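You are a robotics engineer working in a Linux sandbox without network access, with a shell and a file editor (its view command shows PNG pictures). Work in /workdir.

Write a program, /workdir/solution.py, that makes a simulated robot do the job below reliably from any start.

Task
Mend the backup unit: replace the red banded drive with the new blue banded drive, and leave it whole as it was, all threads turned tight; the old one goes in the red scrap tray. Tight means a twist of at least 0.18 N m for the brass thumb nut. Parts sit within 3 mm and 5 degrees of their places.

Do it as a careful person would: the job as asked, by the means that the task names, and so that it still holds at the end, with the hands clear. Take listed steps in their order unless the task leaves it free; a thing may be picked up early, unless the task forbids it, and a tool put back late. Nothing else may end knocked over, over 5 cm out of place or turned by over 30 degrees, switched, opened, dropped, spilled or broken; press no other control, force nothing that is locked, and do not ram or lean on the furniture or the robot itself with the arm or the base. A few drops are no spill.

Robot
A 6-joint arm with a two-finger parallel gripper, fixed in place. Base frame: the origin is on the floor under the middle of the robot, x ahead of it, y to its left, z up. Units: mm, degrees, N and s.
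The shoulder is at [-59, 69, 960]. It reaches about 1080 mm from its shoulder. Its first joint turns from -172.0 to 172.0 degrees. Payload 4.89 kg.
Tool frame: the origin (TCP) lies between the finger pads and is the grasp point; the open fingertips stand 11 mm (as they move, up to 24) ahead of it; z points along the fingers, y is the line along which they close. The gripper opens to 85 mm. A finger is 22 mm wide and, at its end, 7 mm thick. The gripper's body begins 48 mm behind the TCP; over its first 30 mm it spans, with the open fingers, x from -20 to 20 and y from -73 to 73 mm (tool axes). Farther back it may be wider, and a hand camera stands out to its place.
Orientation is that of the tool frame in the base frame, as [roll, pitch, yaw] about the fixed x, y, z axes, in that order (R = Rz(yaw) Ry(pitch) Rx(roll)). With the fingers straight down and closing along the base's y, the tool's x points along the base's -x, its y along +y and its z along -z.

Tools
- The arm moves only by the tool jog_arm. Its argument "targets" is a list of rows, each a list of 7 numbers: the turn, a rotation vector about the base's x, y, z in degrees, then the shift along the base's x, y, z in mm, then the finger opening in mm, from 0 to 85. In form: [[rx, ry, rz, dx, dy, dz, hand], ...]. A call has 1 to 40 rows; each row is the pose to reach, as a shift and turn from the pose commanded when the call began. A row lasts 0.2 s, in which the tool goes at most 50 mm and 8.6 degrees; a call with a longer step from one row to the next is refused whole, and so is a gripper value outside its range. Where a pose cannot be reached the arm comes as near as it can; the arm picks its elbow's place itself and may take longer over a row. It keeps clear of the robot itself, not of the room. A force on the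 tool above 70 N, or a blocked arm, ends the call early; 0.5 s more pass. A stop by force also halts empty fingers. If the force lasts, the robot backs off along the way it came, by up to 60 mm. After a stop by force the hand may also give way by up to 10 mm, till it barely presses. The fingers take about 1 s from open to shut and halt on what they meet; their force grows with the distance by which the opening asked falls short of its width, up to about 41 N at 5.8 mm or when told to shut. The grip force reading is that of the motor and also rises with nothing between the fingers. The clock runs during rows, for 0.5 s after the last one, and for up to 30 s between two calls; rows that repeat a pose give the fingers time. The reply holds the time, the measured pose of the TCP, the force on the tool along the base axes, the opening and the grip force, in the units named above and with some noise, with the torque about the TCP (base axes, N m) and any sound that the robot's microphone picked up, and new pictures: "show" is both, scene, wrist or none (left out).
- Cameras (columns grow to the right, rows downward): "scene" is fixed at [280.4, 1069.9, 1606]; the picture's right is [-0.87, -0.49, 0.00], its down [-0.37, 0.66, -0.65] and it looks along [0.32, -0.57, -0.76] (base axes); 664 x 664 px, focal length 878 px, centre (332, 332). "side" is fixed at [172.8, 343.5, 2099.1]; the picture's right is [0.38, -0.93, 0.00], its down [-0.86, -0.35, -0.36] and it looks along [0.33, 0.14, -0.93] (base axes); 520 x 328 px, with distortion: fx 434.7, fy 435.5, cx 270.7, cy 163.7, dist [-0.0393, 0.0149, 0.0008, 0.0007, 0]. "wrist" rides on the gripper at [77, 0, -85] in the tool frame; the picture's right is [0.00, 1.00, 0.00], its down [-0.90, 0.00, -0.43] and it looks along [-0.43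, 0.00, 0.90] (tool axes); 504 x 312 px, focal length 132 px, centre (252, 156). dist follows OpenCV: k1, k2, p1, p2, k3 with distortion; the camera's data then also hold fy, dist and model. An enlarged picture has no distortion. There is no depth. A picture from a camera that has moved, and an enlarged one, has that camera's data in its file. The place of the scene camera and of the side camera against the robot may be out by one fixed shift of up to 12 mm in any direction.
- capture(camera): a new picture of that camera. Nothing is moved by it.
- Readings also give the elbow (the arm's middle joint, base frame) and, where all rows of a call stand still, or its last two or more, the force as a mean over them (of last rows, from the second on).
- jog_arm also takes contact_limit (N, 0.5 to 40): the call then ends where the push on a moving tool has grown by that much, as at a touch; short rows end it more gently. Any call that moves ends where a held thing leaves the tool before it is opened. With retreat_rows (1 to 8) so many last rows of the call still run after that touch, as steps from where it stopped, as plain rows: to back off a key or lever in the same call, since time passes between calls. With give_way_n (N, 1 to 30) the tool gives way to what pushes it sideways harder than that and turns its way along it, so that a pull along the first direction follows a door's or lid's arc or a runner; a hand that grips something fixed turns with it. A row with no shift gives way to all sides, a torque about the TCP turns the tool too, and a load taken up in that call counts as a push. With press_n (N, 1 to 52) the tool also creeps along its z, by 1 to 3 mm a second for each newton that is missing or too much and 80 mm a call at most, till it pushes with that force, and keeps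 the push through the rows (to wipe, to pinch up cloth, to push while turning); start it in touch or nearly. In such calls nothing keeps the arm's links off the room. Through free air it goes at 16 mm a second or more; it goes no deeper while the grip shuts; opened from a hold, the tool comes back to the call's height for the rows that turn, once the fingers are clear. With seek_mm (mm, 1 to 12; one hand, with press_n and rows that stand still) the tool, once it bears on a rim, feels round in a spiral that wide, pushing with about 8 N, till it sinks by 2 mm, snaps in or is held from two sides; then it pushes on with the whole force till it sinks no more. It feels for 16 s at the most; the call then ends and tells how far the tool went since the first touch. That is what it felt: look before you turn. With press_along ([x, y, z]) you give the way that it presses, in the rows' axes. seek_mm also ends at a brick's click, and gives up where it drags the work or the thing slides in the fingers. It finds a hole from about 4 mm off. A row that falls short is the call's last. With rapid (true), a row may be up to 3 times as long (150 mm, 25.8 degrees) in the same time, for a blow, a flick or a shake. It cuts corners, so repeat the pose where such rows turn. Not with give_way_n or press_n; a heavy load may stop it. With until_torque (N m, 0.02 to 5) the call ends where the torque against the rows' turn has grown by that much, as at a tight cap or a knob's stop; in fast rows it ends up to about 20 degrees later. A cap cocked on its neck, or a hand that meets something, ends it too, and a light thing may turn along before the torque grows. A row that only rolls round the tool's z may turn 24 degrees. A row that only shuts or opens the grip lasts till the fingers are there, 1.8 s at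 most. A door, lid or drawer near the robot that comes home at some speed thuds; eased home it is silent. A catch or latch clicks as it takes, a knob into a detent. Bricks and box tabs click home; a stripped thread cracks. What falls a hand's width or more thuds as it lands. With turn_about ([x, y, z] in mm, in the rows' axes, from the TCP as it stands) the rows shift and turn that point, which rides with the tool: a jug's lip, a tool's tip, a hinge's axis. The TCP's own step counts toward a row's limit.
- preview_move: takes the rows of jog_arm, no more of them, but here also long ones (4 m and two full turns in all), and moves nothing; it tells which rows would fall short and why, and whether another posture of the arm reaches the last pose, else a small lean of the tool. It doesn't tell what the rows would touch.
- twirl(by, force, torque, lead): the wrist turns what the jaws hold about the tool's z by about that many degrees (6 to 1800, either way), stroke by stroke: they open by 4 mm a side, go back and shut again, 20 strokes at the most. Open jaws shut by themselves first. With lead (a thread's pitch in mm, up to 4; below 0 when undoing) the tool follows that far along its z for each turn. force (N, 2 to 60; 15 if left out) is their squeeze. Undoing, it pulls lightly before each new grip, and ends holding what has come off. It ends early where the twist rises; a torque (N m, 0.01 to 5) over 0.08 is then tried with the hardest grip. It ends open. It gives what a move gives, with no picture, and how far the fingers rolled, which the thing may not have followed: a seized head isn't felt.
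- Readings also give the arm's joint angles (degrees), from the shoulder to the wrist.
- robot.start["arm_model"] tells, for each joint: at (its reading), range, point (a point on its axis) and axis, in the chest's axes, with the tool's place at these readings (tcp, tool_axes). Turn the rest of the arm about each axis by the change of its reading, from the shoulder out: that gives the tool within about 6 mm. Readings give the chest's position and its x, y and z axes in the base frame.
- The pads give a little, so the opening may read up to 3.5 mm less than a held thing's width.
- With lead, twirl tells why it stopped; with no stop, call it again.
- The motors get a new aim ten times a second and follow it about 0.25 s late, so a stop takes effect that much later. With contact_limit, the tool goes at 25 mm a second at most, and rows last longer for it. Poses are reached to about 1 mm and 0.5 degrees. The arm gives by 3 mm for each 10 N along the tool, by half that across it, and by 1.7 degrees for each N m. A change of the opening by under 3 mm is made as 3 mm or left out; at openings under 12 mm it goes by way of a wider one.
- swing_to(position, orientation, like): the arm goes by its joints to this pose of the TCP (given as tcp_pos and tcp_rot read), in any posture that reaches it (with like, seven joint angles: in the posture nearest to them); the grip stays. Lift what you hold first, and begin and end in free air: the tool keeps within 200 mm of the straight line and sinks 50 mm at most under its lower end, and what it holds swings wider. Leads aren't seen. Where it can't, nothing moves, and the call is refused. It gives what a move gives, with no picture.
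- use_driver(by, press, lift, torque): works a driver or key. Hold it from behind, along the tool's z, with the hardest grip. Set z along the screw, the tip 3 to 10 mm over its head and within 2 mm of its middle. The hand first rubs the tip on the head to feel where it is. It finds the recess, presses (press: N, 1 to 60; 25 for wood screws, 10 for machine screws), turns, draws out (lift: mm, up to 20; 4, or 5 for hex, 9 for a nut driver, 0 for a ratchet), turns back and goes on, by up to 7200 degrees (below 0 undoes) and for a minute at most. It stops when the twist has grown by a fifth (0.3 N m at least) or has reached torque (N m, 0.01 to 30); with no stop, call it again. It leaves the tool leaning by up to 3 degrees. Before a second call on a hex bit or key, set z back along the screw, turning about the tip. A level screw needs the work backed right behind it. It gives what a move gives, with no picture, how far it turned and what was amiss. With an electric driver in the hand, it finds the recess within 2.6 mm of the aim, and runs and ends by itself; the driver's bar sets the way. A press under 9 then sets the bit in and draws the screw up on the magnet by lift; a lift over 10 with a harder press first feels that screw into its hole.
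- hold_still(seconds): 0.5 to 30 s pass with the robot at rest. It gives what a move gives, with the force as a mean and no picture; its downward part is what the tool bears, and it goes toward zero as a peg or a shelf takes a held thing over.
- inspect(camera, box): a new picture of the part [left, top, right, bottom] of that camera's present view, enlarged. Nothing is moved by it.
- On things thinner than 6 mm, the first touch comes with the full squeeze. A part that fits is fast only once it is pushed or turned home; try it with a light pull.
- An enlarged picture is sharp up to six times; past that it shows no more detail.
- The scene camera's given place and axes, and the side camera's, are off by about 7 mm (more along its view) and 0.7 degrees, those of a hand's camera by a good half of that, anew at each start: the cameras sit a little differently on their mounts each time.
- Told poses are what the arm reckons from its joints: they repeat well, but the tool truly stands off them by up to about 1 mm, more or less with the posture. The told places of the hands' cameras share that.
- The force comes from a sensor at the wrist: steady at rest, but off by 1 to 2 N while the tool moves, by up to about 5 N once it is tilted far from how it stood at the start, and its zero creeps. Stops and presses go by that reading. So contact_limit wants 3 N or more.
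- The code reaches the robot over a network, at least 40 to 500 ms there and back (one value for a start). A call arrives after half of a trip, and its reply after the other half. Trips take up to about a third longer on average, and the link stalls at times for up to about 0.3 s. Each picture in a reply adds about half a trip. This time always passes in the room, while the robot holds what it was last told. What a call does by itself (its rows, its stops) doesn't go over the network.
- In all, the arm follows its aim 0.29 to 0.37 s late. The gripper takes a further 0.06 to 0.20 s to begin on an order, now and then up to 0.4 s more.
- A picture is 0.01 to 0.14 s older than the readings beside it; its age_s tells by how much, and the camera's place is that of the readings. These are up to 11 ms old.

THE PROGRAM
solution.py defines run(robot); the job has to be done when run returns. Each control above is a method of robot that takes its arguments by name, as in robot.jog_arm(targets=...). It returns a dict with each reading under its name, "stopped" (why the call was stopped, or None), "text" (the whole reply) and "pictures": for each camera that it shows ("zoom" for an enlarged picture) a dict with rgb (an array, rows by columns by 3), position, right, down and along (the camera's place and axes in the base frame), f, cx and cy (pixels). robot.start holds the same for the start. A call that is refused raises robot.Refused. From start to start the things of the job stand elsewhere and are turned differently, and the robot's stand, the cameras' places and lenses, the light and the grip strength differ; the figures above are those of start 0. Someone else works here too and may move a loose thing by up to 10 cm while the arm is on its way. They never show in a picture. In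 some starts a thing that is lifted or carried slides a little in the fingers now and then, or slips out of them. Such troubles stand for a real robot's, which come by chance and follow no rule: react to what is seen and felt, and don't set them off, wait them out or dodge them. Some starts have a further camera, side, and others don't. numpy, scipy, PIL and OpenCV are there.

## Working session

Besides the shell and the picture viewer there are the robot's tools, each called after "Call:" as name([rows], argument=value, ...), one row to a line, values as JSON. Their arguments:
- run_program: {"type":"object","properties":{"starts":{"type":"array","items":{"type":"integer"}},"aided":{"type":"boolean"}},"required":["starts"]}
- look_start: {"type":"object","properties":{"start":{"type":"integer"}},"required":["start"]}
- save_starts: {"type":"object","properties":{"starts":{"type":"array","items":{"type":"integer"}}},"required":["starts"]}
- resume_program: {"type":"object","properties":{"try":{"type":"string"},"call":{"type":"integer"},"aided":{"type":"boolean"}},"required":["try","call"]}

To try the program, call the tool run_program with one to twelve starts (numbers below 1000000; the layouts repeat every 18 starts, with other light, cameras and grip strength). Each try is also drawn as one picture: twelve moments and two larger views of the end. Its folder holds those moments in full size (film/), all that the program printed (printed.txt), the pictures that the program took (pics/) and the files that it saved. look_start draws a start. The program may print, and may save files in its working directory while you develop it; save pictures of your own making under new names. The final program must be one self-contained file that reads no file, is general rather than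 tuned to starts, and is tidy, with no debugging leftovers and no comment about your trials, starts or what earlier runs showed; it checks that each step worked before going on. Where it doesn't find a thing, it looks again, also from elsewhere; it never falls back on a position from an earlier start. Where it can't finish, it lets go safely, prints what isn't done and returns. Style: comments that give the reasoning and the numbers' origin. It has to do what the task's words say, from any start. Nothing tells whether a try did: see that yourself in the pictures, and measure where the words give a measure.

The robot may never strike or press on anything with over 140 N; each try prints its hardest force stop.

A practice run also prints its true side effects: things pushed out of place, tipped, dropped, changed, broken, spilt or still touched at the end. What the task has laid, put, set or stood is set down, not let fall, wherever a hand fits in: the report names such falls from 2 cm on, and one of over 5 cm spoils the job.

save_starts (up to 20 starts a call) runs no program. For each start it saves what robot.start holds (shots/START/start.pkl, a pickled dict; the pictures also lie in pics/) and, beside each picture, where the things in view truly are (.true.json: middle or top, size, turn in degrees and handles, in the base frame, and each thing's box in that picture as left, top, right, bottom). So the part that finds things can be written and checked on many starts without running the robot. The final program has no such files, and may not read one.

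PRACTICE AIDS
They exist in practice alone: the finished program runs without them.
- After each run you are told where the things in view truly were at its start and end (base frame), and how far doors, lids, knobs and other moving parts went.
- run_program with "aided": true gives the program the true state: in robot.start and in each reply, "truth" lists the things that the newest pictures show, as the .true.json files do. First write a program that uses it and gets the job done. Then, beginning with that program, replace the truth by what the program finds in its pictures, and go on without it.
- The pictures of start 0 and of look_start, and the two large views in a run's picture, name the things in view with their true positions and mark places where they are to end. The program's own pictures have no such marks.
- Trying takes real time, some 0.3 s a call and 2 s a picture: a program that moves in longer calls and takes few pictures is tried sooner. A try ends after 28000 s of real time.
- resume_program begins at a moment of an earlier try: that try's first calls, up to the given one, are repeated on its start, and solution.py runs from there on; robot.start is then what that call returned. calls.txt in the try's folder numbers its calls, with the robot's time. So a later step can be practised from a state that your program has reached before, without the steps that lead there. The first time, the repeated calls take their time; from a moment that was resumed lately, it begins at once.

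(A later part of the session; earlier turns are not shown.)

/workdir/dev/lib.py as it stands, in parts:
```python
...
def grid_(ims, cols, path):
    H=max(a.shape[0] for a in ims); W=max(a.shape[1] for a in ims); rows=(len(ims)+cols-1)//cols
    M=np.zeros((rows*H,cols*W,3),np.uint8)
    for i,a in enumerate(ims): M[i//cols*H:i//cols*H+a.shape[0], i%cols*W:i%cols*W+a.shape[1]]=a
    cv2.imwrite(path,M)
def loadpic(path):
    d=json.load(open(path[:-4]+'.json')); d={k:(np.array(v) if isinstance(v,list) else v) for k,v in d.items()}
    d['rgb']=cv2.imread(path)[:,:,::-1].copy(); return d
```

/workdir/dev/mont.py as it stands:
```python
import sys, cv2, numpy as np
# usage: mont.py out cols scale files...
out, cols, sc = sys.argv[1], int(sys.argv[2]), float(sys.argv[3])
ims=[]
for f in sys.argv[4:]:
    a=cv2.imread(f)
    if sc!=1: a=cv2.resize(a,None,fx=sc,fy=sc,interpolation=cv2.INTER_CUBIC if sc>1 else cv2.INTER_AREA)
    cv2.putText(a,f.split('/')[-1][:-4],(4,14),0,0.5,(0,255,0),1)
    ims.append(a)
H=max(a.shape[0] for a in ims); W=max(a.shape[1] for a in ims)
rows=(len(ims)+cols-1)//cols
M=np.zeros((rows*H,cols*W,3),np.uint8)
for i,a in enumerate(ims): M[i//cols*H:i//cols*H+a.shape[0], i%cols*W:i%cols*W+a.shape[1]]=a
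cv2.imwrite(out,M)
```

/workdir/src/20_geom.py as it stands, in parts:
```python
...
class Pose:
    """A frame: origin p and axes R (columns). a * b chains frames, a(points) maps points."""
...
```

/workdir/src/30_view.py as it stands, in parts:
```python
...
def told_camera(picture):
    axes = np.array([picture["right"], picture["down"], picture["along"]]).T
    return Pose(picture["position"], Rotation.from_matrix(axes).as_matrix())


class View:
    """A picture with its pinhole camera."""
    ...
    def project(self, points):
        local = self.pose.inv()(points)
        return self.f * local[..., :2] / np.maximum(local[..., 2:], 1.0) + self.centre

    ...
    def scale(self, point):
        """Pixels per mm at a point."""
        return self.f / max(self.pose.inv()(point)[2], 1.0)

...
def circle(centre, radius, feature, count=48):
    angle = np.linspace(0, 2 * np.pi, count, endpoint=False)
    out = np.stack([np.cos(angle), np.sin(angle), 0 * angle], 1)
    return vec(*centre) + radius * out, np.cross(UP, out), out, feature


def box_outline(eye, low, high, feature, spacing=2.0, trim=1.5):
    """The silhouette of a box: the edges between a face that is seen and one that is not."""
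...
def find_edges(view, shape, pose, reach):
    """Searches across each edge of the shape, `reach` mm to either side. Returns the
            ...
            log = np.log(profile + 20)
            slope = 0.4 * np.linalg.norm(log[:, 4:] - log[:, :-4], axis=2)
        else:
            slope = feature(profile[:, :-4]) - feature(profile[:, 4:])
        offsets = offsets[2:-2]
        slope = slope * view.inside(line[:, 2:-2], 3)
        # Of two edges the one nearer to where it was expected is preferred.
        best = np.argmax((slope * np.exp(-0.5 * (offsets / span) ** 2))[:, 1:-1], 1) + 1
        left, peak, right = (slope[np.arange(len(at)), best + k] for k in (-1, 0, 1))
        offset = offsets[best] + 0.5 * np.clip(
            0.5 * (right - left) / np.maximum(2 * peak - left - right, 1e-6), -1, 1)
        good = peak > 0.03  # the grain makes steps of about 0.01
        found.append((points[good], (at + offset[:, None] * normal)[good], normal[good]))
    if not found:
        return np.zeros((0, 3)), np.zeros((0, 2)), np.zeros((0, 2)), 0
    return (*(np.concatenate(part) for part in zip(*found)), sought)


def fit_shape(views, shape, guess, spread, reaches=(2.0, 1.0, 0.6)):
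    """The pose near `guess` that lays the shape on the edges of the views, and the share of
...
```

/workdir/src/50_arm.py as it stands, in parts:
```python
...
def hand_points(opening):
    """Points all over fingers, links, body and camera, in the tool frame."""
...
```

View /workdir/runs/011_start7/film.png

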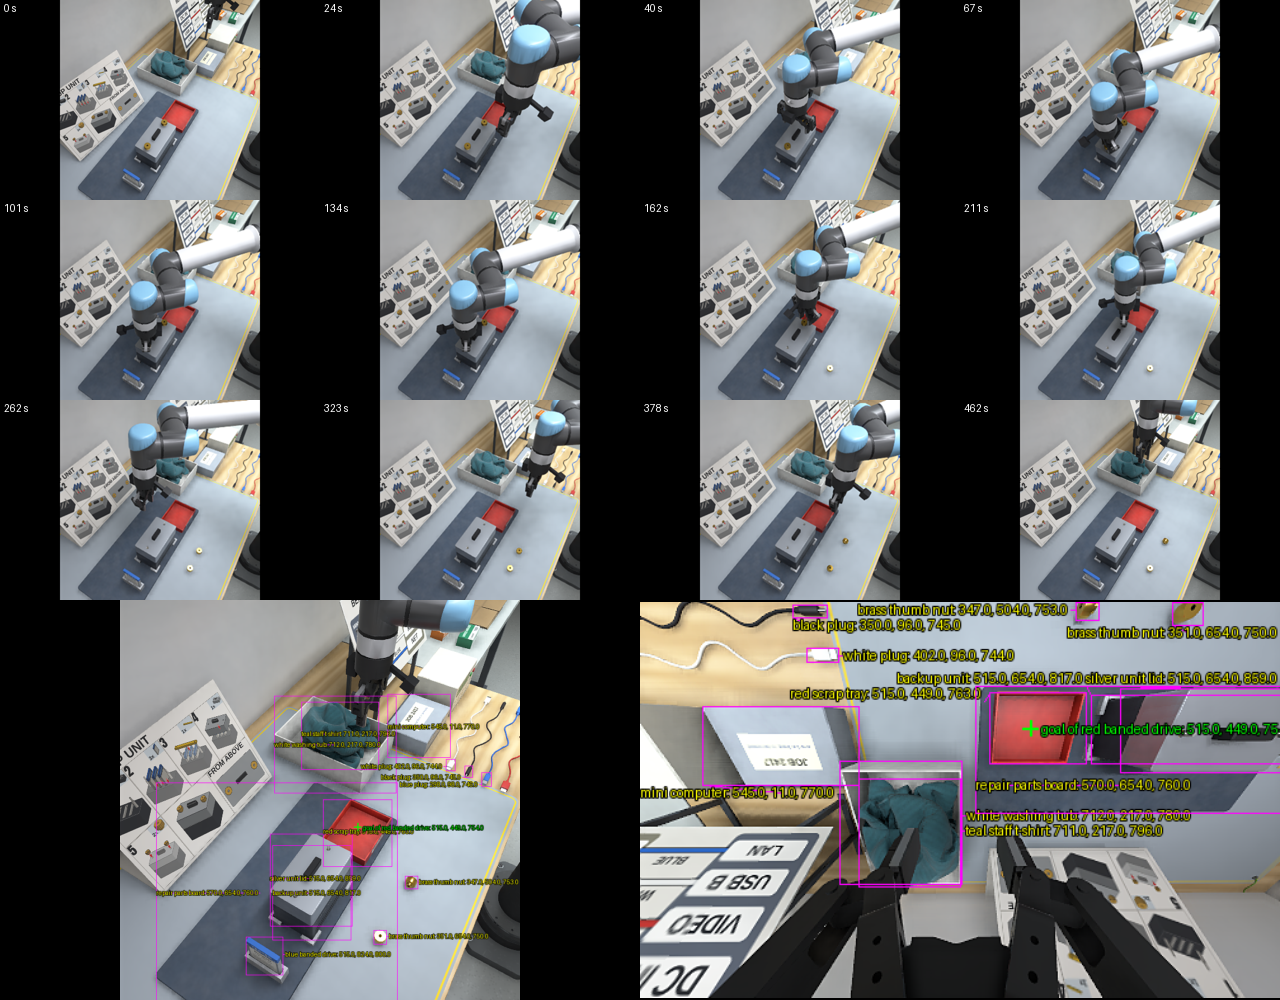

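```bash
cd /workdir && sed -n '233,238p;276,277p' runs/011_start11/calls.txt | cut -c1-600; ls runs/011_start7/pics | head -8; python3 dev/mont.py dev/a.png 3 0.9 runs/011_start7/pics/00[1-9]*.png runs/011_start11/f024_0.jpg runs/011_start11/f025_0.jpg runs/011_start11/f04[1237]_0.jpg runs/011_start11/f03[57]_0.jpg 2>&1 | tail -1
```

```text
233 419.7 s jog_arm
234 421.0 s jog_arm
235 422.1 s hold_still
236 422.2 s inspect
237 447.3 s jog_arm
238 448.4 s jog_arm
276 499.6 s jog_arm
277 500.9 s jog_arm
000_scene.json
000_scene.png
000_side.json
000_side.png
000_wrist.json
000_wrist.png
006_wrist.json
006_wrist.png
```

View /workdir/dev/a.png

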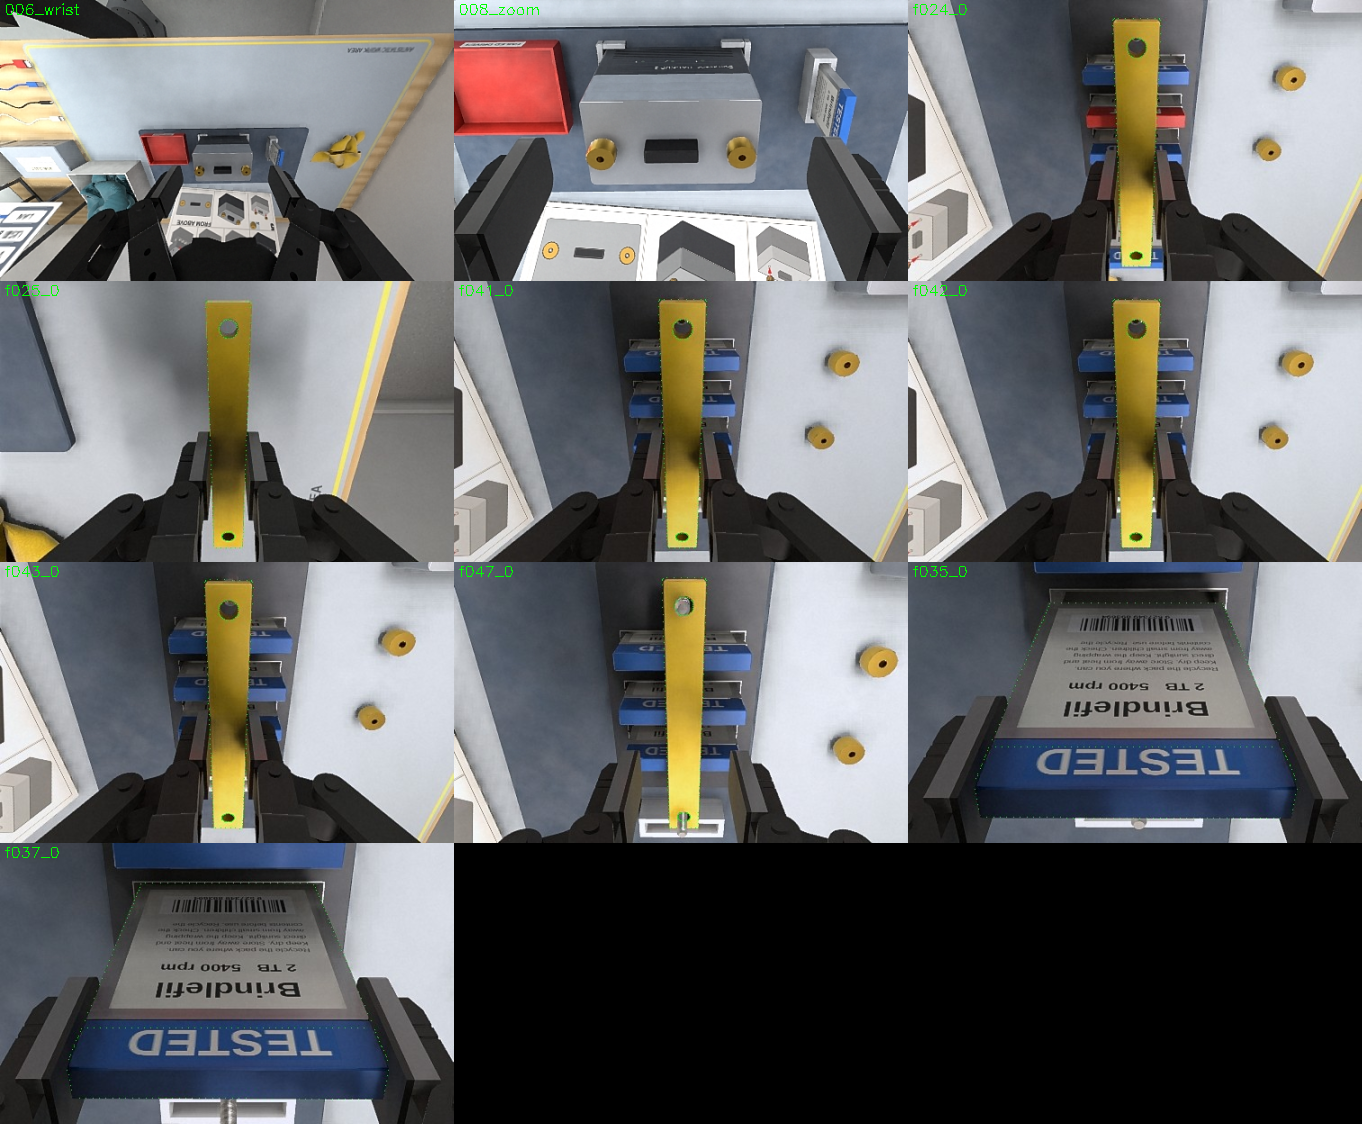

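```bash
cd /workdir && ls runs/011_start7/pics/*.png | sed -n '30,50p' | tr '\n' ' '; python3 dev/mont.py dev/a.png 3 0.9 runs/011_start7/pics/1{51,54,57,60,69,72}_zoom.png runs/011_start7/f028_[01].jpg runs/011_start7/f021_0.jpg runs/011_start7/f019_0.jpg runs/011_start7/f026_0.jpg runs/011_start7/f031_0.jpg 2>&1 | tail -1
```

```text
runs/011_start7/pics/172_zoom.png runs/011_start7/pics/175_zoom.png runs/011_start7/pics/178_zoom.png runs/011_start7/pics/181_zoom.png runs/011_start7/pics/185_zoom.png runs/011_start7/pics/188_zoom.png runs/011_start7/pics/191_zoom.png runs/011_start7/pics/194_zoom.png runs/011_start7/pics/197_zoom.png runs/011_start7/pics/201_zoom.png runs/011_start7/pics/204_zoom.png runs/011_start7/pics/207_zoom.png runs/011_start7/pics/210_zoom.png runs/011_start7/pics/214_zoom.png runs/011_start7/pics/218_zoom.png runs/011_start7/pics/222_zoom.png runs/011_start7/pics/225_zoom.png runs/011_start7/pics/228_zoom.png runs/011_start7/pics/231_zoom.png runs/011_start7/pics/234_zoom.png runs/011_start7/pics/238_zoom.png 
```

View /workdir/dev/a.png

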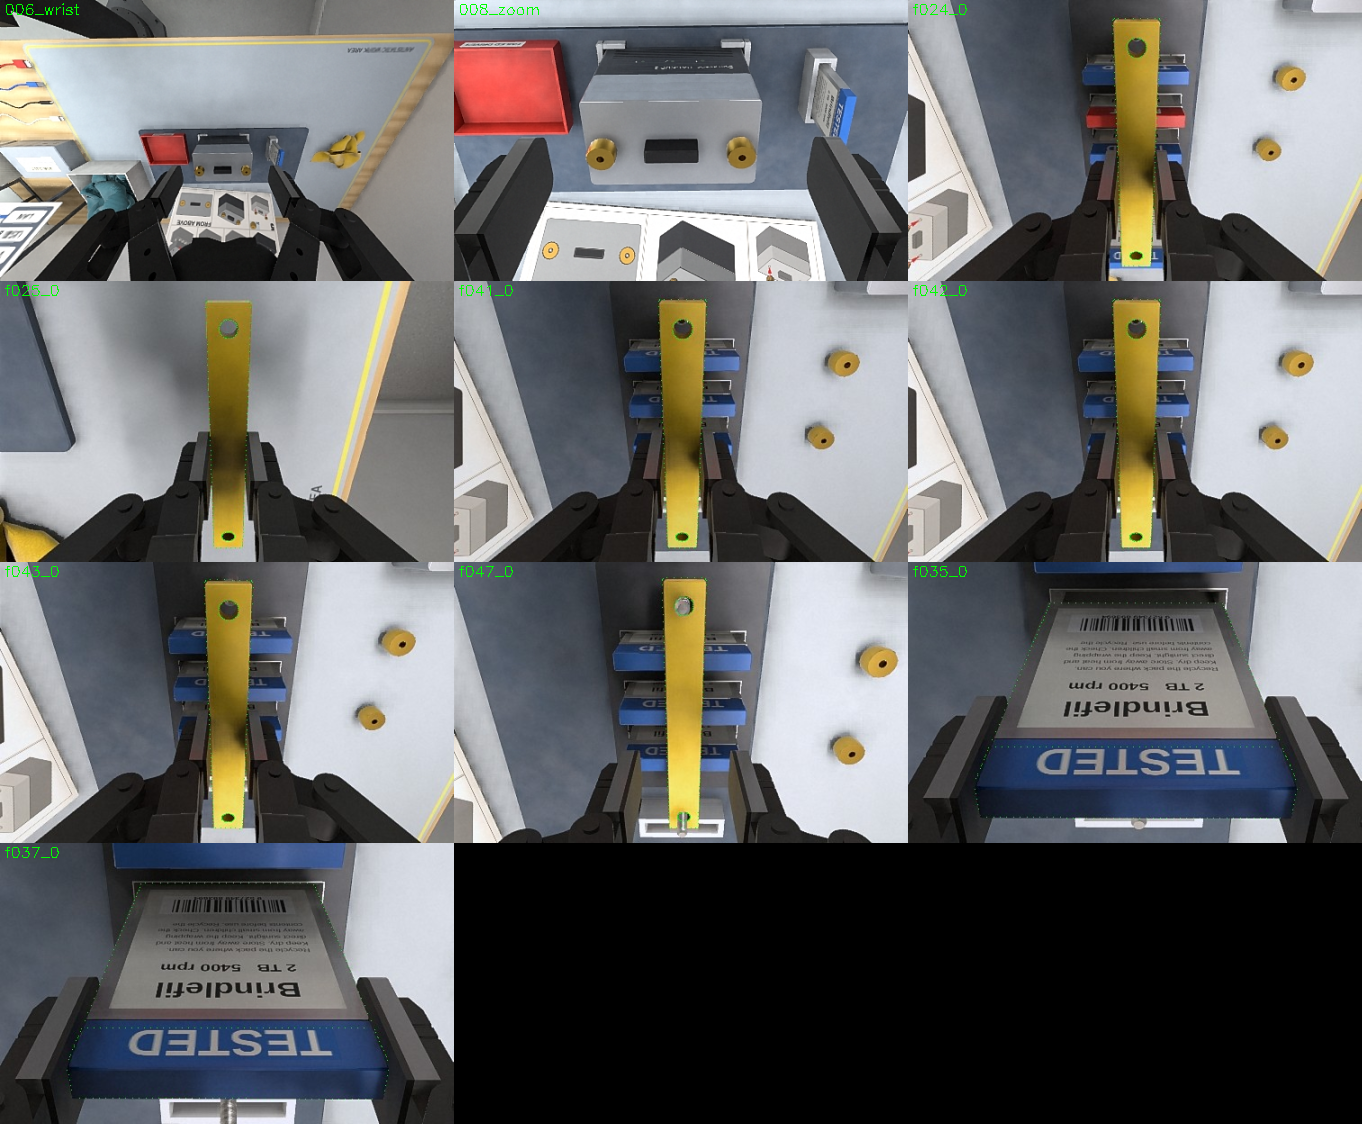

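```bash
cd /workdir && ls runs/011_start7/pics/ | grep png | sed -n '22,36p' | tr '\n' ' '; sed -n '149,160p' runs/011_start7/calls.txt | tr '\n' ';'; python3 dev/mont.py dev/a.png 3 0.9 runs/011_start7/pics/1{51,54,57,60,69,72}_zoom.png; cat dev/mont.py
```

```text
100_zoom.png 105_zoom.png 149_zoom.png 153_zoom.png 159_zoom.png 162_zoom.png 165_zoom.png 169_zoom.png 172_zoom.png 175_zoom.png 178_zoom.png 181_zoom.png 185_zoom.png 188_zoom.png 191_zoom.png 149 272.6 s jog_arm;150 273.6 s hold_still;151 273.7 s inspect;152 275.0 s jog_arm;153 276.2 s hold_still;154 276.3 s inspect;155 278.6 s jog_arm;156 279.7 s hold_still;157 279.8 s inspect;158 281.3 s jog_arm;159 282.4 s hold_still;160 282.5 s inspect;import sys, cv2, numpy as np
# usage: mont.py out cols scale files...
out, cols, sc = sys.argv[1], int(sys.argv[2]), float(sys.argv[3])
ims=[]
for f in sys.argv[4:]:
    a=cv2.imread(f)
    if sc!=1: a=cv2.resize(a,None,fx=sc,fy=sc,interpolation=cv2.INTER_CUBIC if sc>1 else cv2.INTER_AREA)
    cv2.putText(a,f.split('/')[-1][:-4],(4,14),0,0.5,(0,255,0),1)
    ims.append(a)
H=max(a.shape[0] for a in ims); W=max(a.shape[1] for a in ims)
rows=(len(ims)+cols-1)//cols
M=np.zeros((rows*H,cols*W,3),np.uint8)
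for i,a in enumerate(ims): M[i//cols*H:i//cols*H+a.shape[0], i%cols*W:i%cols*W+a.shape[1]]=a
cv2.imwrite(out,M)[ WARN:0@0.010] global loadsave.cpp:275 findDecoder imread_('runs/011_start7/pics/151_zoom.png'): can't open/read file: check file path/integrity
Traceback (most recent call last):
  File "/workdir/dev/mont.py", line 7, in <module>
    if sc!=1: a=cv2.resize(a,None,fx=sc,fy=sc,interpolation=cv2.INTER_CUBIC if sc>1 else cv2.INTER_AREA)
                ~~~~~~~~~~^^^^^^^^^^^^^^^^^^^^^^^^^^^^^^^^^^^^^^^^^^^^^^^^^^^^^^^^^^^^^^^^^^^^^^^^^^^^^^
cv2.error: OpenCV(4.12.0) /io/opencv/modules/imgproc/src/resize.cpp:4208: error: (-215:Assertion failed) !ssize.empty() in function 'resize'
```

```bash
cd /workdir && for f in 172 175 178 181 185 188 191 194 197 201; do echo -n "$f "; cut -c1-40 runs/011_start7/pics/${f}_zoom.json; echo; done; python3 dev/mont.py dev/a.png 3 0.9 runs/011_start7/pics/{172,175,178,181,191,194}_zoom.png runs/011_start7/f028_[01].jpg runs/011_start7/f021_0.jpg runs/011_start7/f019_0.jpg runs/011_start7/f026_0.jpg runs/011_start7/f031_0.jpg
```

```text
172 {"position": [502.5, 695.5, 1088.7], "ri

175 {"position": [503.3, 424.9, 1087.3], "ri

178 {"position": [502.7, 505.5, 1087.8], "ri

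181 {"position": [322.4, 614.5, 1087.1], "ri

185 {"position": [321.8, 695.1, 1087.5], "ri

188 {"position": [323.3, 423.9, 1087.8], "ri

191 {"position": [322.9, 505.7, 1088.2], "ri

194 {"position": [452.6, 728.1, 1087.9], "ri

197 {"position": [420.6, 747.1, 1087.7], "ri

201 {"position": [319.5, 799.1, 1087.5], "ri
```

View /workdir/dev/a.png

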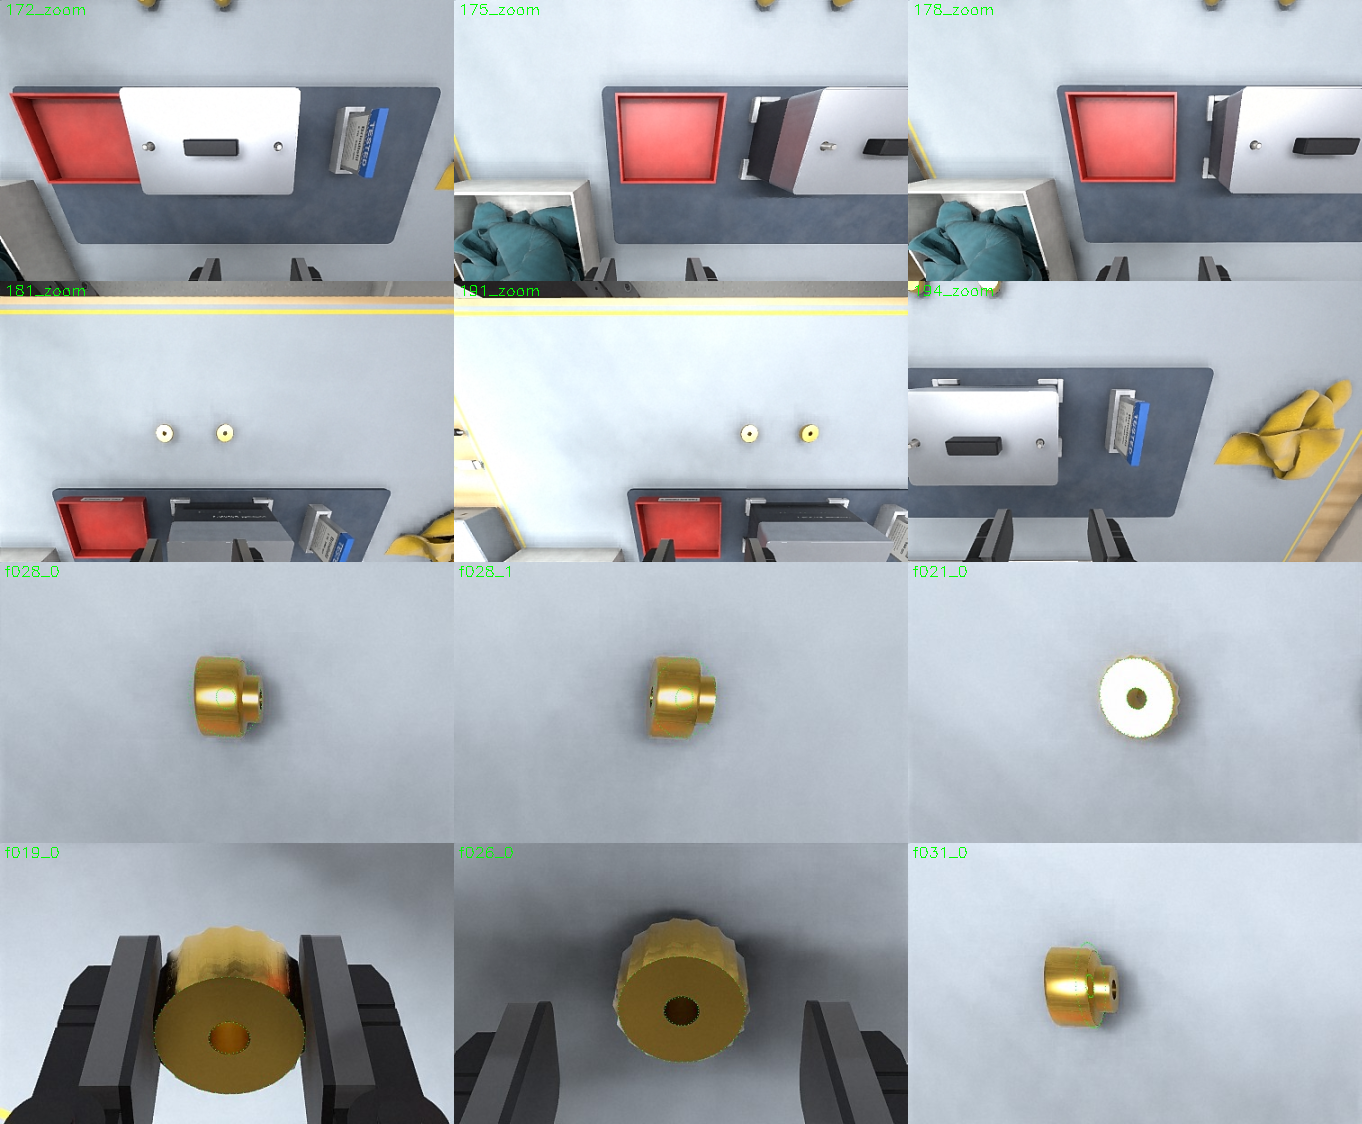

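```bash
cd /workdir && ls runs/011_start11/film runs/011_start4/film | head -30; python3 - <<'EOF'
import pickle,numpy as np
s=pickle.load(open('shots/0/start.pkl','rb'))
m=s['arm_model']
for k,v in m.items(): print(k,np.round(v,2).tolist())
EOF
cat dev/lib.py
```

```text
runs/011_start11/film:
00_0s.png
01_25s.png
02_70s.png
03_96s.png
04_147s.png
05_187s.png
06_262s.png
07_324s.png
08_472s.png
09_600s.png
10_778s.png
11_840s.png

runs/011_start4/film:
00_0s.png
01_11s.png
02_28s.png
03_45s.png
04_60s.png
05_89s.png
06_100s.png
07_130s.png
08_148s.png
09_165s.png
10_194s.png
11_210s.png
at [59.8, -3.92, 0.0, 93.33, 89.42, 90.0, 59.82]
range [[-170.0, 170.0], [-95.0, 112.0], [0.0, 0.0], [2.0, 164.0], [-66.0, 273.0], [-170.0, 170.0], [-175.0, 175.0]]
point [[60.0, 0.0, 0.0], [-59.3, 69.4, 0.0], [-59.3, 69.4, 0.0], [39.3, -21.6, 424.0], [236.5, 317.2, 428.0], [126.7, 381.1, 428.0], [177.0, 467.5, 328.0]]
axis [[0.0, 0.0, 1.0], [-0.86, 0.5, 0.0], [0.0, 0.0, 0.0], [-0.86, 0.5, 0.0], [0.86, -0.5, 0.0], [-0.5, -0.86, -0.0], [0.0, 0.0, -1.0]]
import glob, pickle, json, sys
for f in sorted(glob.glob('/workdir/src/*.py')): exec(compile(open(f).read(), f, 'exec'))
np.set_printoptions(precision=2,suppress=True,linewidth=200)
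def draw(view, shape, pose, img=None, col=(0,255,0), k=1):
    if img is None: img=cv2.resize(np.clip(view.rgb,0,255).astype(np.uint8)[:,:,::-1],None,fx=k,fy=k,interpolation=cv2.INTER_CUBIC)
    for g in shape(pose.inv()(view.pose.p)):
        for u in view.project(pose(g[0])):
            u=(u+0.5)*k-0.5
            if 0<=u[0]<img.shape[1]-1 and 0<=u[1]<img.shape[0]-1: img[int(round(u[1])),int(round(u[0]))]=col
    return img
def grid_(ims, cols, path):
    H=max(a.shape[0] for a in ims); W=max(a.shape[1] for a in ims); rows=(len(ims)+cols-1)//cols
    M=np.zeros((rows*H,cols*W,3),np.uint8)
    for i,a in enumerate(ims): M[i//cols*H:i//cols*H+a.shape[0], i%cols*W:i%cols*W+a.shape[1]]=a
    cv2.imwrite(path,M)
def loadpic(path):
    d=json.load(open(path[:-4]+'.json')); d={k:(np.array(v) if isinstance(v,list) else v) for k,v in d.items()}
    d['rgb']=cv2.imread(path)[:,:,::-1].copy(); return dTraceback (most recent call last):
  File "<stdin>", line 4, in <module>
    return _wrapfunc(a, 'round', decimals=decimals, out=out)
    return _wrapit(obj, method, *args, **kwds)
    result = getattr(arr, method)(*args, **kwds)
numpy._core._exceptions._UFuncOutputCastingError: Cannot cast ufunc 'multiply' output from dtype('float64') to dtype('bool') with casting rule 'same_kind'
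```

```bash
cd /workdir && cat > dev/t9.py <<'EOF'
exec(open('/workdir/dev/lib.py').read())
ims=[]
for run,f,p,rpy,op in (('011_start11','02_70s',(564.7,615.5,902.9),(180,0.1,56.2),38),('011_start11','06_262s',(565,553.1,982.4),(-179.7,0.1,-89.8),14),('011_start4','02_28s',(564.8,703.9,950.3),(179.9,0.2,-0.5),85),('011_start4','03_45s',(565.3,704,951.2),(-179.9,-30.1,89.3),85)):
    pic=loadpic(f'runs/{run}/pics/000_scene.png'); im=cv2.imread(f'runs/{run}/film/{f}.png'); print(im.shape,pic['rgb'].shape)
    v=View(pic,told_camera(pic),1.0); T=Pose(p,Rotation.from_euler('xyz',rpy,degrees=True).as_matrix())
    k=im.shape[0]/pic['rgb'].shape[0]; Z=4
    c=(v.project(T([0,0,-100]))*k).astype(int)
    big=cv2.resize(im,None,fx=Z,fy=Z,interpolation=cv2.INTER_CUBIC)
    for u in v.project(T(hand_points(op)[-18:])): cv2.circle(big,tuple(((u+.5)*k*Z).astype(int)),2,(0,255,0),-1)
    r=int(130*k)
    big=cv2.copyMakeBorder(big,r*Z,r*Z,r*Z,r*Z,0)
    ims.append(cv2.resize(big[c[1]*Z:(c[1]+2*r)*Z,c[0]*Z:(c[0]+2*r)*Z],(620,620)))
grid_(ims,2,'dev/a.png')
EOF
python3 dev/t9.py
```

```text
(400, 640, 3) (664, 664, 3)
(400, 640, 3) (664, 664, 3)
(400, 640, 3) (664, 664, 3)
(400, 640, 3) (664, 664, 3)
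```

View /workdir/dev/a.png

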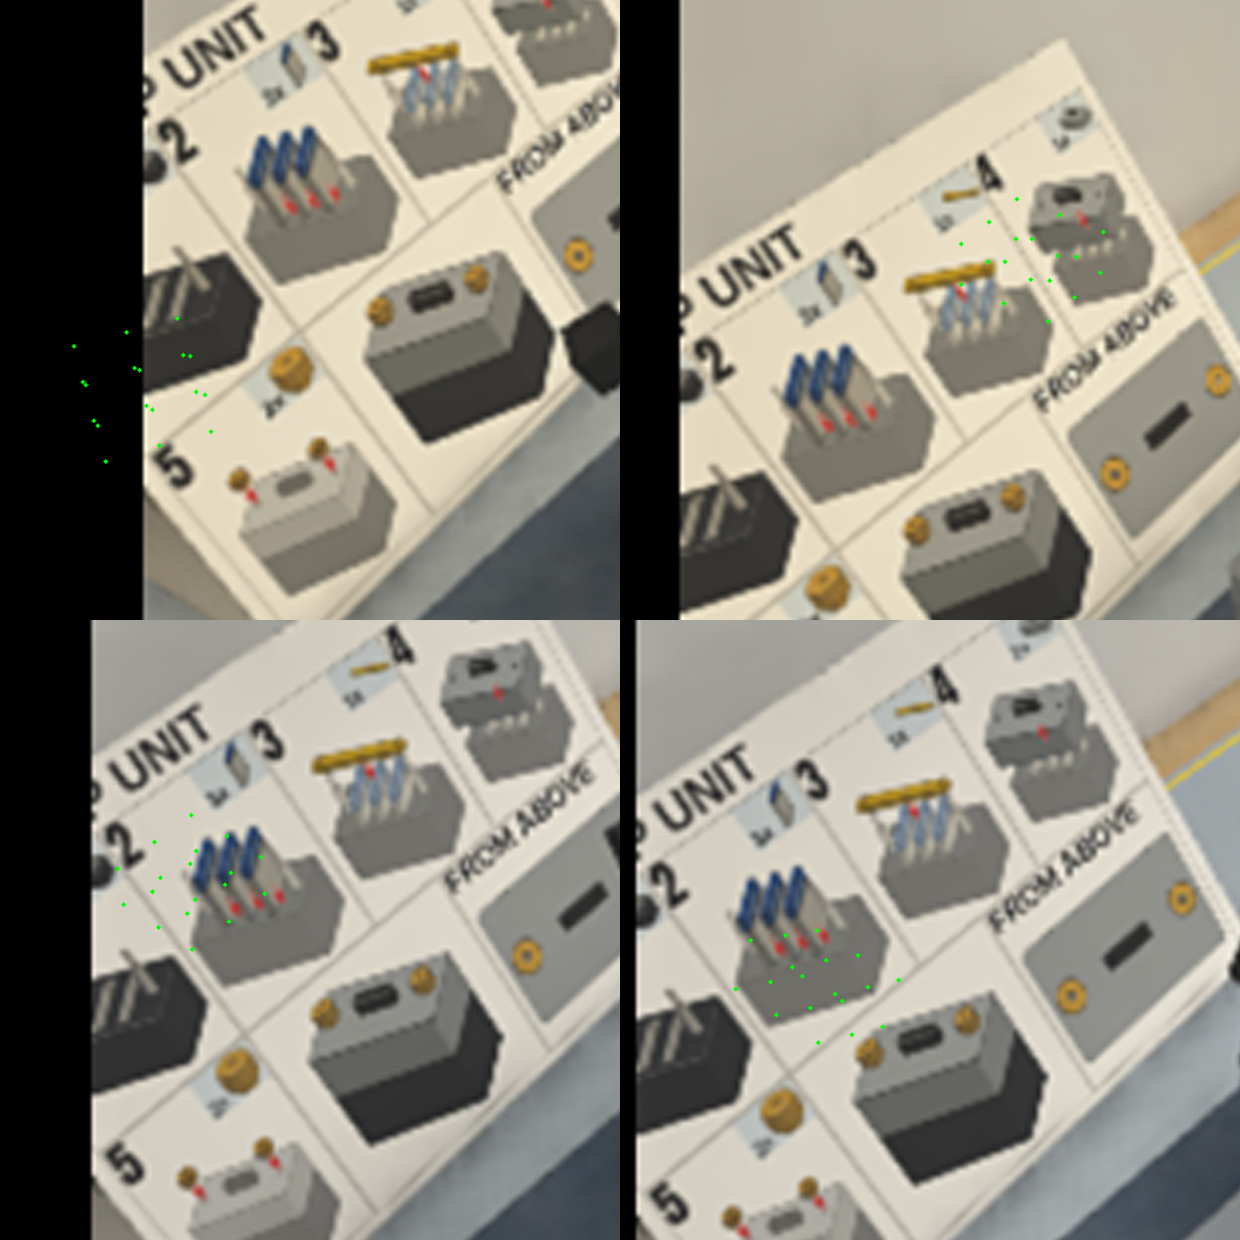

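```bash
cd /workdir && sed -i 's|im=cv2.imread(f.runs/{run}/film/{f}.png.);|im=cv2.imread(f"runs/{run}/film/{f}.png")[:,120:520];|; s/(620,620)/(480,480)/' dev/t9.py && python3 dev/t9.py
```

```text
(400, 400, 3) (664, 664, 3)
(400, 400, 3) (664, 664, 3)
(400, 400, 3) (664, 664, 3)
(400, 400, 3) (664, 664, 3)
```

View /workdir/dev/a.png

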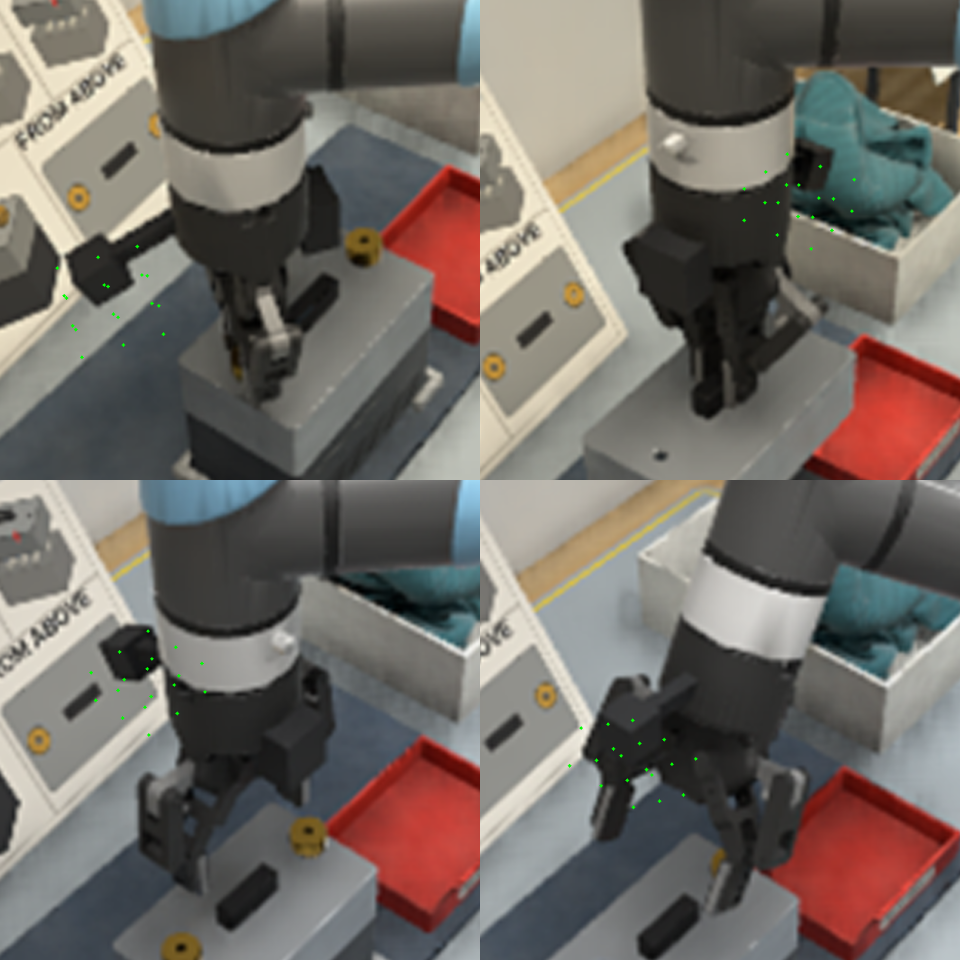

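```bash
cd /workdir && python3 - <<'EOF'
p='src/30_view.py'; s=open(p).read()
old=s[s.index("        left, peak, right = (slope"):s.index("        found.append((points[good]")]
new='''        good = slope[np.arange(len(at)), best] > 0.03  # the grain makes steps of about 0.01
        # A colour measure is steepest off the edge's middle, so the plain colours place it.
        change = np.linalg.norm(profile[:, 3:-1] - profile[:, 1:-3], axis=2) ** 2 + 1e-6
        offset = offsets[best]
        for _ in range(3):
            weights = change * np.exp(-0.5 * (offsets - offset[:, None]) ** 2)
            offset = weights @ offsets / weights.sum(1)
'''
open('dev/30_view_prev.py','w').write(s)
s=s.replace(old,new)
open(p,'w').write(s)
EOF
cat > dev/t10.py <<'EOF'
exec(open('/workdir/dev/lib.py').read())
def loadfit(f):
    vs,gp,gR,p,R,sh,truth=pickle.load(open(f,'rb'))
    views=[]
    for rgb,vp,vR,f_,c in vs:
        views.append(View(dict(rgb=rgb,f=f_,cx=c[0]+.5,cy=c[1]+.5),Pose(vp,vR),1.0))
    return views,Pose(gp,gR),Pose(p,R),sh,truth
if __name__=='__main__':
  if len(sys.argv)>1: exec(open('dev/30_view_prev.py').read())
  for n in (22,23,24,25,38,39,40,41,42,43,44,45,46,47):
    views,g,p,sh,truth=loadfit(f'runs/011_start11/f{n:03d}.pkl')
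    t=[t for t in truth if 'clamp' in t['name']][0]
    q,s=fit_shape(views,bar_shape,p,(3,3,5,0.5,5,2))
    print(n,'err',q([0,0,-5])-t['centre'],'tilt %.1f true %s share %.2f'%(q.tilt,t['tilt'],s))
EOF
python3 dev/t10.py old; echo; python3 dev/t10.py
```

```text
22 err [ 0.02 -0.97  6.04] tilt 3.6 true 0 share 0.92
23 err [ 0.06 -1.01  5.44] tilt 3.6 true 0 share 0.93
24 err [-0.16 -1.07  2.51] tilt 1.4 true 0 share 0.93
25 err [ 0.35  0.24 -1.64] tilt 2.4 true 2 share 0.98
38 err [ 0.91 -0.4   3.02] tilt 1.8 true 0 share 0.98
39 err [ 0.72 -0.34  1.74] tilt 1.1 true 0 share 0.98
40 err [-0.1   0.16 -1.04] tilt 0.8 true 0 share 0.98
41 err [-0.19 -1.16  2.19] tilt 2.4 true 1 share 0.94
42 err [-0.17 -1.15  2.18] tilt 2.4 true 1 share 0.94
43 err [ 0.46 -0.78  2.37] tilt 0.5 true 1 share 0.96
44 err [-0.31 -1.73  2.85] tilt 3.6 true 5 share 0.94
45 err [ 0.27 -1.52  2.36] tilt 3.7 true 5 share 0.94
46 err [ 0.47 -0.9   2.27] tilt 0.4 true 1 share 0.94
47 err [-0.08 -1.5   5.32] tilt 3.2 true 0 share 0.94

22 err [-0.08  0.13  1.35] tilt 0.7 true 0 share 0.92
23 err [0.04 0.11 1.12] tilt 0.7 true 0 share 0.93
24 err [-0.22 -0.38  0.57] tilt 0.3 true 0 share 0.98
25 err [ 0.33  0.22 -1.46] tilt 2.3 true 2 share 0.98
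38 err [ 0.87  0.42 -0.91] tilt 0.8 true 0 share 1.00
39 err [ 0.71  0.46 -0.87] tilt 0.6 true 0 share 1.00
40 err [-0.09  0.16 -0.8 ] tilt 0.7 true 0 share 0.99
41 err [-0.28 -0.48  0.12] tilt 1.2 true 1 share 0.97
42 err [-0.28 -0.49  0.13] tilt 1.2 true 1 share 0.96
43 err [0.35 0.03 0.26] tilt 0.9 true 1 share 0.97
44 err [-0.44 -0.68  0.53] tilt 5.2 true 5 share 0.97
45 err [ 0.23 -0.46  0.21] tilt 5.0 true 5 share 0.97
46 err [ 0.42 -0.06  0.15] tilt 1.0 true 1 share 0.97
47 err [-0.2  -0.27  0.91] tilt 0.4 true 0 share 0.95
```

```bash
cd /workdir && cat > dev/t11.py <<'EOF'
exec(open('/workdir/dev/t10.py').read().split("if __name__")[0])
def near(truth,key,p): return min((t for t in truth if key in t['name']),key=lambda t:np.linalg.norm(np.array(t['centre'])-p))
def dims(views,pose,make,d0,free):
    # joint fit of dimensions, with pose free as given
    d=np.array(d0,float)
    for it in range(3):
        pose,sh=fit_shape(views,make(d),pose,free)
        for i in range(len(d)):
            best=[]
            for dd in np.arange(-.6,.61,.1):
                e=d.copy(); e[i]+=dd
                c=0
                for v in views:
                    pts,px,nr,n=find_edges(v,make(e),pose,0.8)
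                    m=np.sum((v.project(pose(pts))-px)*nr,1); c+=np.sum(1/(1+(m/0.5)**2))/n
                best.append((c,dd))
            d[i]+=max(best)[1]
    return d,pose,sh
for run,ns in (('011_start11',(11,12,14,15,16,17)),('011_start7',(18,19,25,26))):
  for n in ns:
    views,g,p,sh,truth=loadfit(f'runs/{run}/f{n:03d}.pkl'); t=near(truth,'nut',p.p)
    q,s=fit_shape(views,nut_shape,p,(3,3,5,3,3,0))
    print('nut',n,'err',q([0,0,-10])-t['centre'],'tilt %.1f true %s share %.2f'%(q.tilt,t['tilt'],s), dims(views,p,lambda d:(lambda eye:[circle((0,0,0),d[0],None,32),circle((0,0,0),d[1],None,64)]),(3.25,12.05),(2,2,0,0,0,0))[0])
for n in (18,19,20,21):
    views,g,p,sh,truth=loadfit(f'runs/011_start11/f{n:03d}.pkl'); t=near(truth,'lid',p.p)
    q,s=fit_shape(views,lid_shape,p,(3,3,5,0.5,5,2))
    print('lid',n,'err',q([0,0,-14])-t['centre'],'tilt %.1f true %s share %.2f'%(q.tilt,t['tilt'],s))
for n,col in ((27,redness),(28,redness),(29,redness),(30,redness),(31,blueness),(32,blueness),(34,blueness),(35,blueness),(37,blueness)):
    views,g,p,sh,truth=loadfit(f'runs/011_start11/f{n:03d}.pkl'); t=near(truth,'drive',p([0,0,-50]))
    mk=lambda d:(lambda eye: box_outline(eye,(-d[0],-d[1],-d[2]),(d[0],d[1],0),col,spacing=1.5)+box_outline(eye,(-5,-35,-100),(5,35,-16),None,spacing=3))
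    d,q,s=dims(views,p,mk,(5,35,14.5),(3,3,3,0.5,2,1))
    print('drive',n,'err',q([0,0,-50])-t['centre'],'tilt %.1f true %s share %.2f'%(q.tilt,t['tilt'],s),d)
views,g,p,sh,truth=loadfit('runs/011_start7/f028.pkl'); print(near(truth,'nut',p.p))
ims=[cv2.resize(v.rgb[70:240,170:340].clip(0,255).astype(np.uint8)[:,:,::-1],None,fx=4,fy=4,interpolation=cv2.INTER_CUBIC) for v in views]
print([v.scale(p.p)*4 for v in views]); grid_(ims,2,'dev/a.png')
EOF
python3 dev/t11.py
```

```text
nut 11 err [ 0.3  -0.14  1.67] tilt 0.9 true 0 share 0.94 [ 3.25 12.05]
nut 12 err [0.61 0.03 1.05] tilt 0.4 true 0 share 0.95 [ 3.35 12.05]
nut 14 err [ 0.3  -0.18  0.1 ] tilt 0.3 true 0 share 0.98 [ 3.35 12.05]
nut 15 err [0.9  0.08 0.33] tilt 0.3 true 0 share 0.98 [ 3.45 12.05]
nut 16 err [ 1.   -0.43  0.56] tilt 0.5 true 0 share 1.00 [ 3.35 12.05]
nut 17 err [ 0.36 -0.03  0.2 ] tilt 0.4 true 1 share 0.99 [ 3.35 12.05]
nut 18 err [0.47 0.3  0.82] tilt 0.3 true 0 share 1.00 [ 3.35 12.05]
nut 19 err [0.33 0.62 0.81] tilt 0.4 true 1 share 1.00 [ 3.35 12.05]
nut 25 err [0.55 0.76 0.44] tilt 0.3 true 0 share 0.99 [ 3.35 12.05]
nut 26 err [0.52 0.82 0.51] tilt 0.1 true 0 share 1.00 [ 3.35 12.05]
lid 18 err [-0.02 -0.35  0.38] tilt 0.4 true 0 share 0.91
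lid 19 err [-0.03 -0.44 -0.13] tilt 0.5 true 0 share 0.90
lid 20 err [ 0.03 -0.18  0.2 ] tilt 0.4 true 0 share 0.82
lid 21 err [-0.14  0.42  0.61] tilt 0.2 true 1 share 0.90
drive 27 err [ 0.14 -0.4  -0.83] tilt 0.5 true 0 share 0.66 [ 5.  34.4 14.6]
drive 28 err [-0.16 -0.38  0.26] tilt 0.7 true 0 share 0.68 [ 5.1 34.9 14.5]
drive 29 err [-0.04 -0.11 -0.97] tilt 0.2 true 0 share 0.75 [ 5.1 34.4 14.9]
drive 30 err [ 0.12  1.31 -1.51] tilt 46.5 true 45 share 0.80 [ 5.3 34.7 14.6]
drive 31 err [ 0.46 -0.03 -2.15] tilt 0.2 true 0 share 0.67 [ 4.8 34.8 13.9]
drive 32 err [ 0.12 -0.03 -1.61] tilt 0.6 true 0 share 0.63 [ 5.1 34.5 14.4]
drive 34 err [-0.33  1.76  0.09] tilt 2.8 true 0 share 0.72 [ 5.4 34.2 14.5]
drive 35 err [0.15 0.36 0.11] tilt 0.6 true 1 share 0.76 [ 5.3 34.1 14.5]
drive 37 err [ 0.47 -0.07 -0.62] tilt 0.5 true 0 share 0.78 [ 5.3 34.2 14.5]
{'name': 'brass thumb nut', 'centre': [347.0, 504.0, 753.0], 'size': [26.0, 26.0, 20.0], 'yaw': -3.0, 'tilt': 90, 'foot_top_z': [735.0, 771.0]}
[np.float64(13.41327985194612), np.float64(13.537996137300338)]
```

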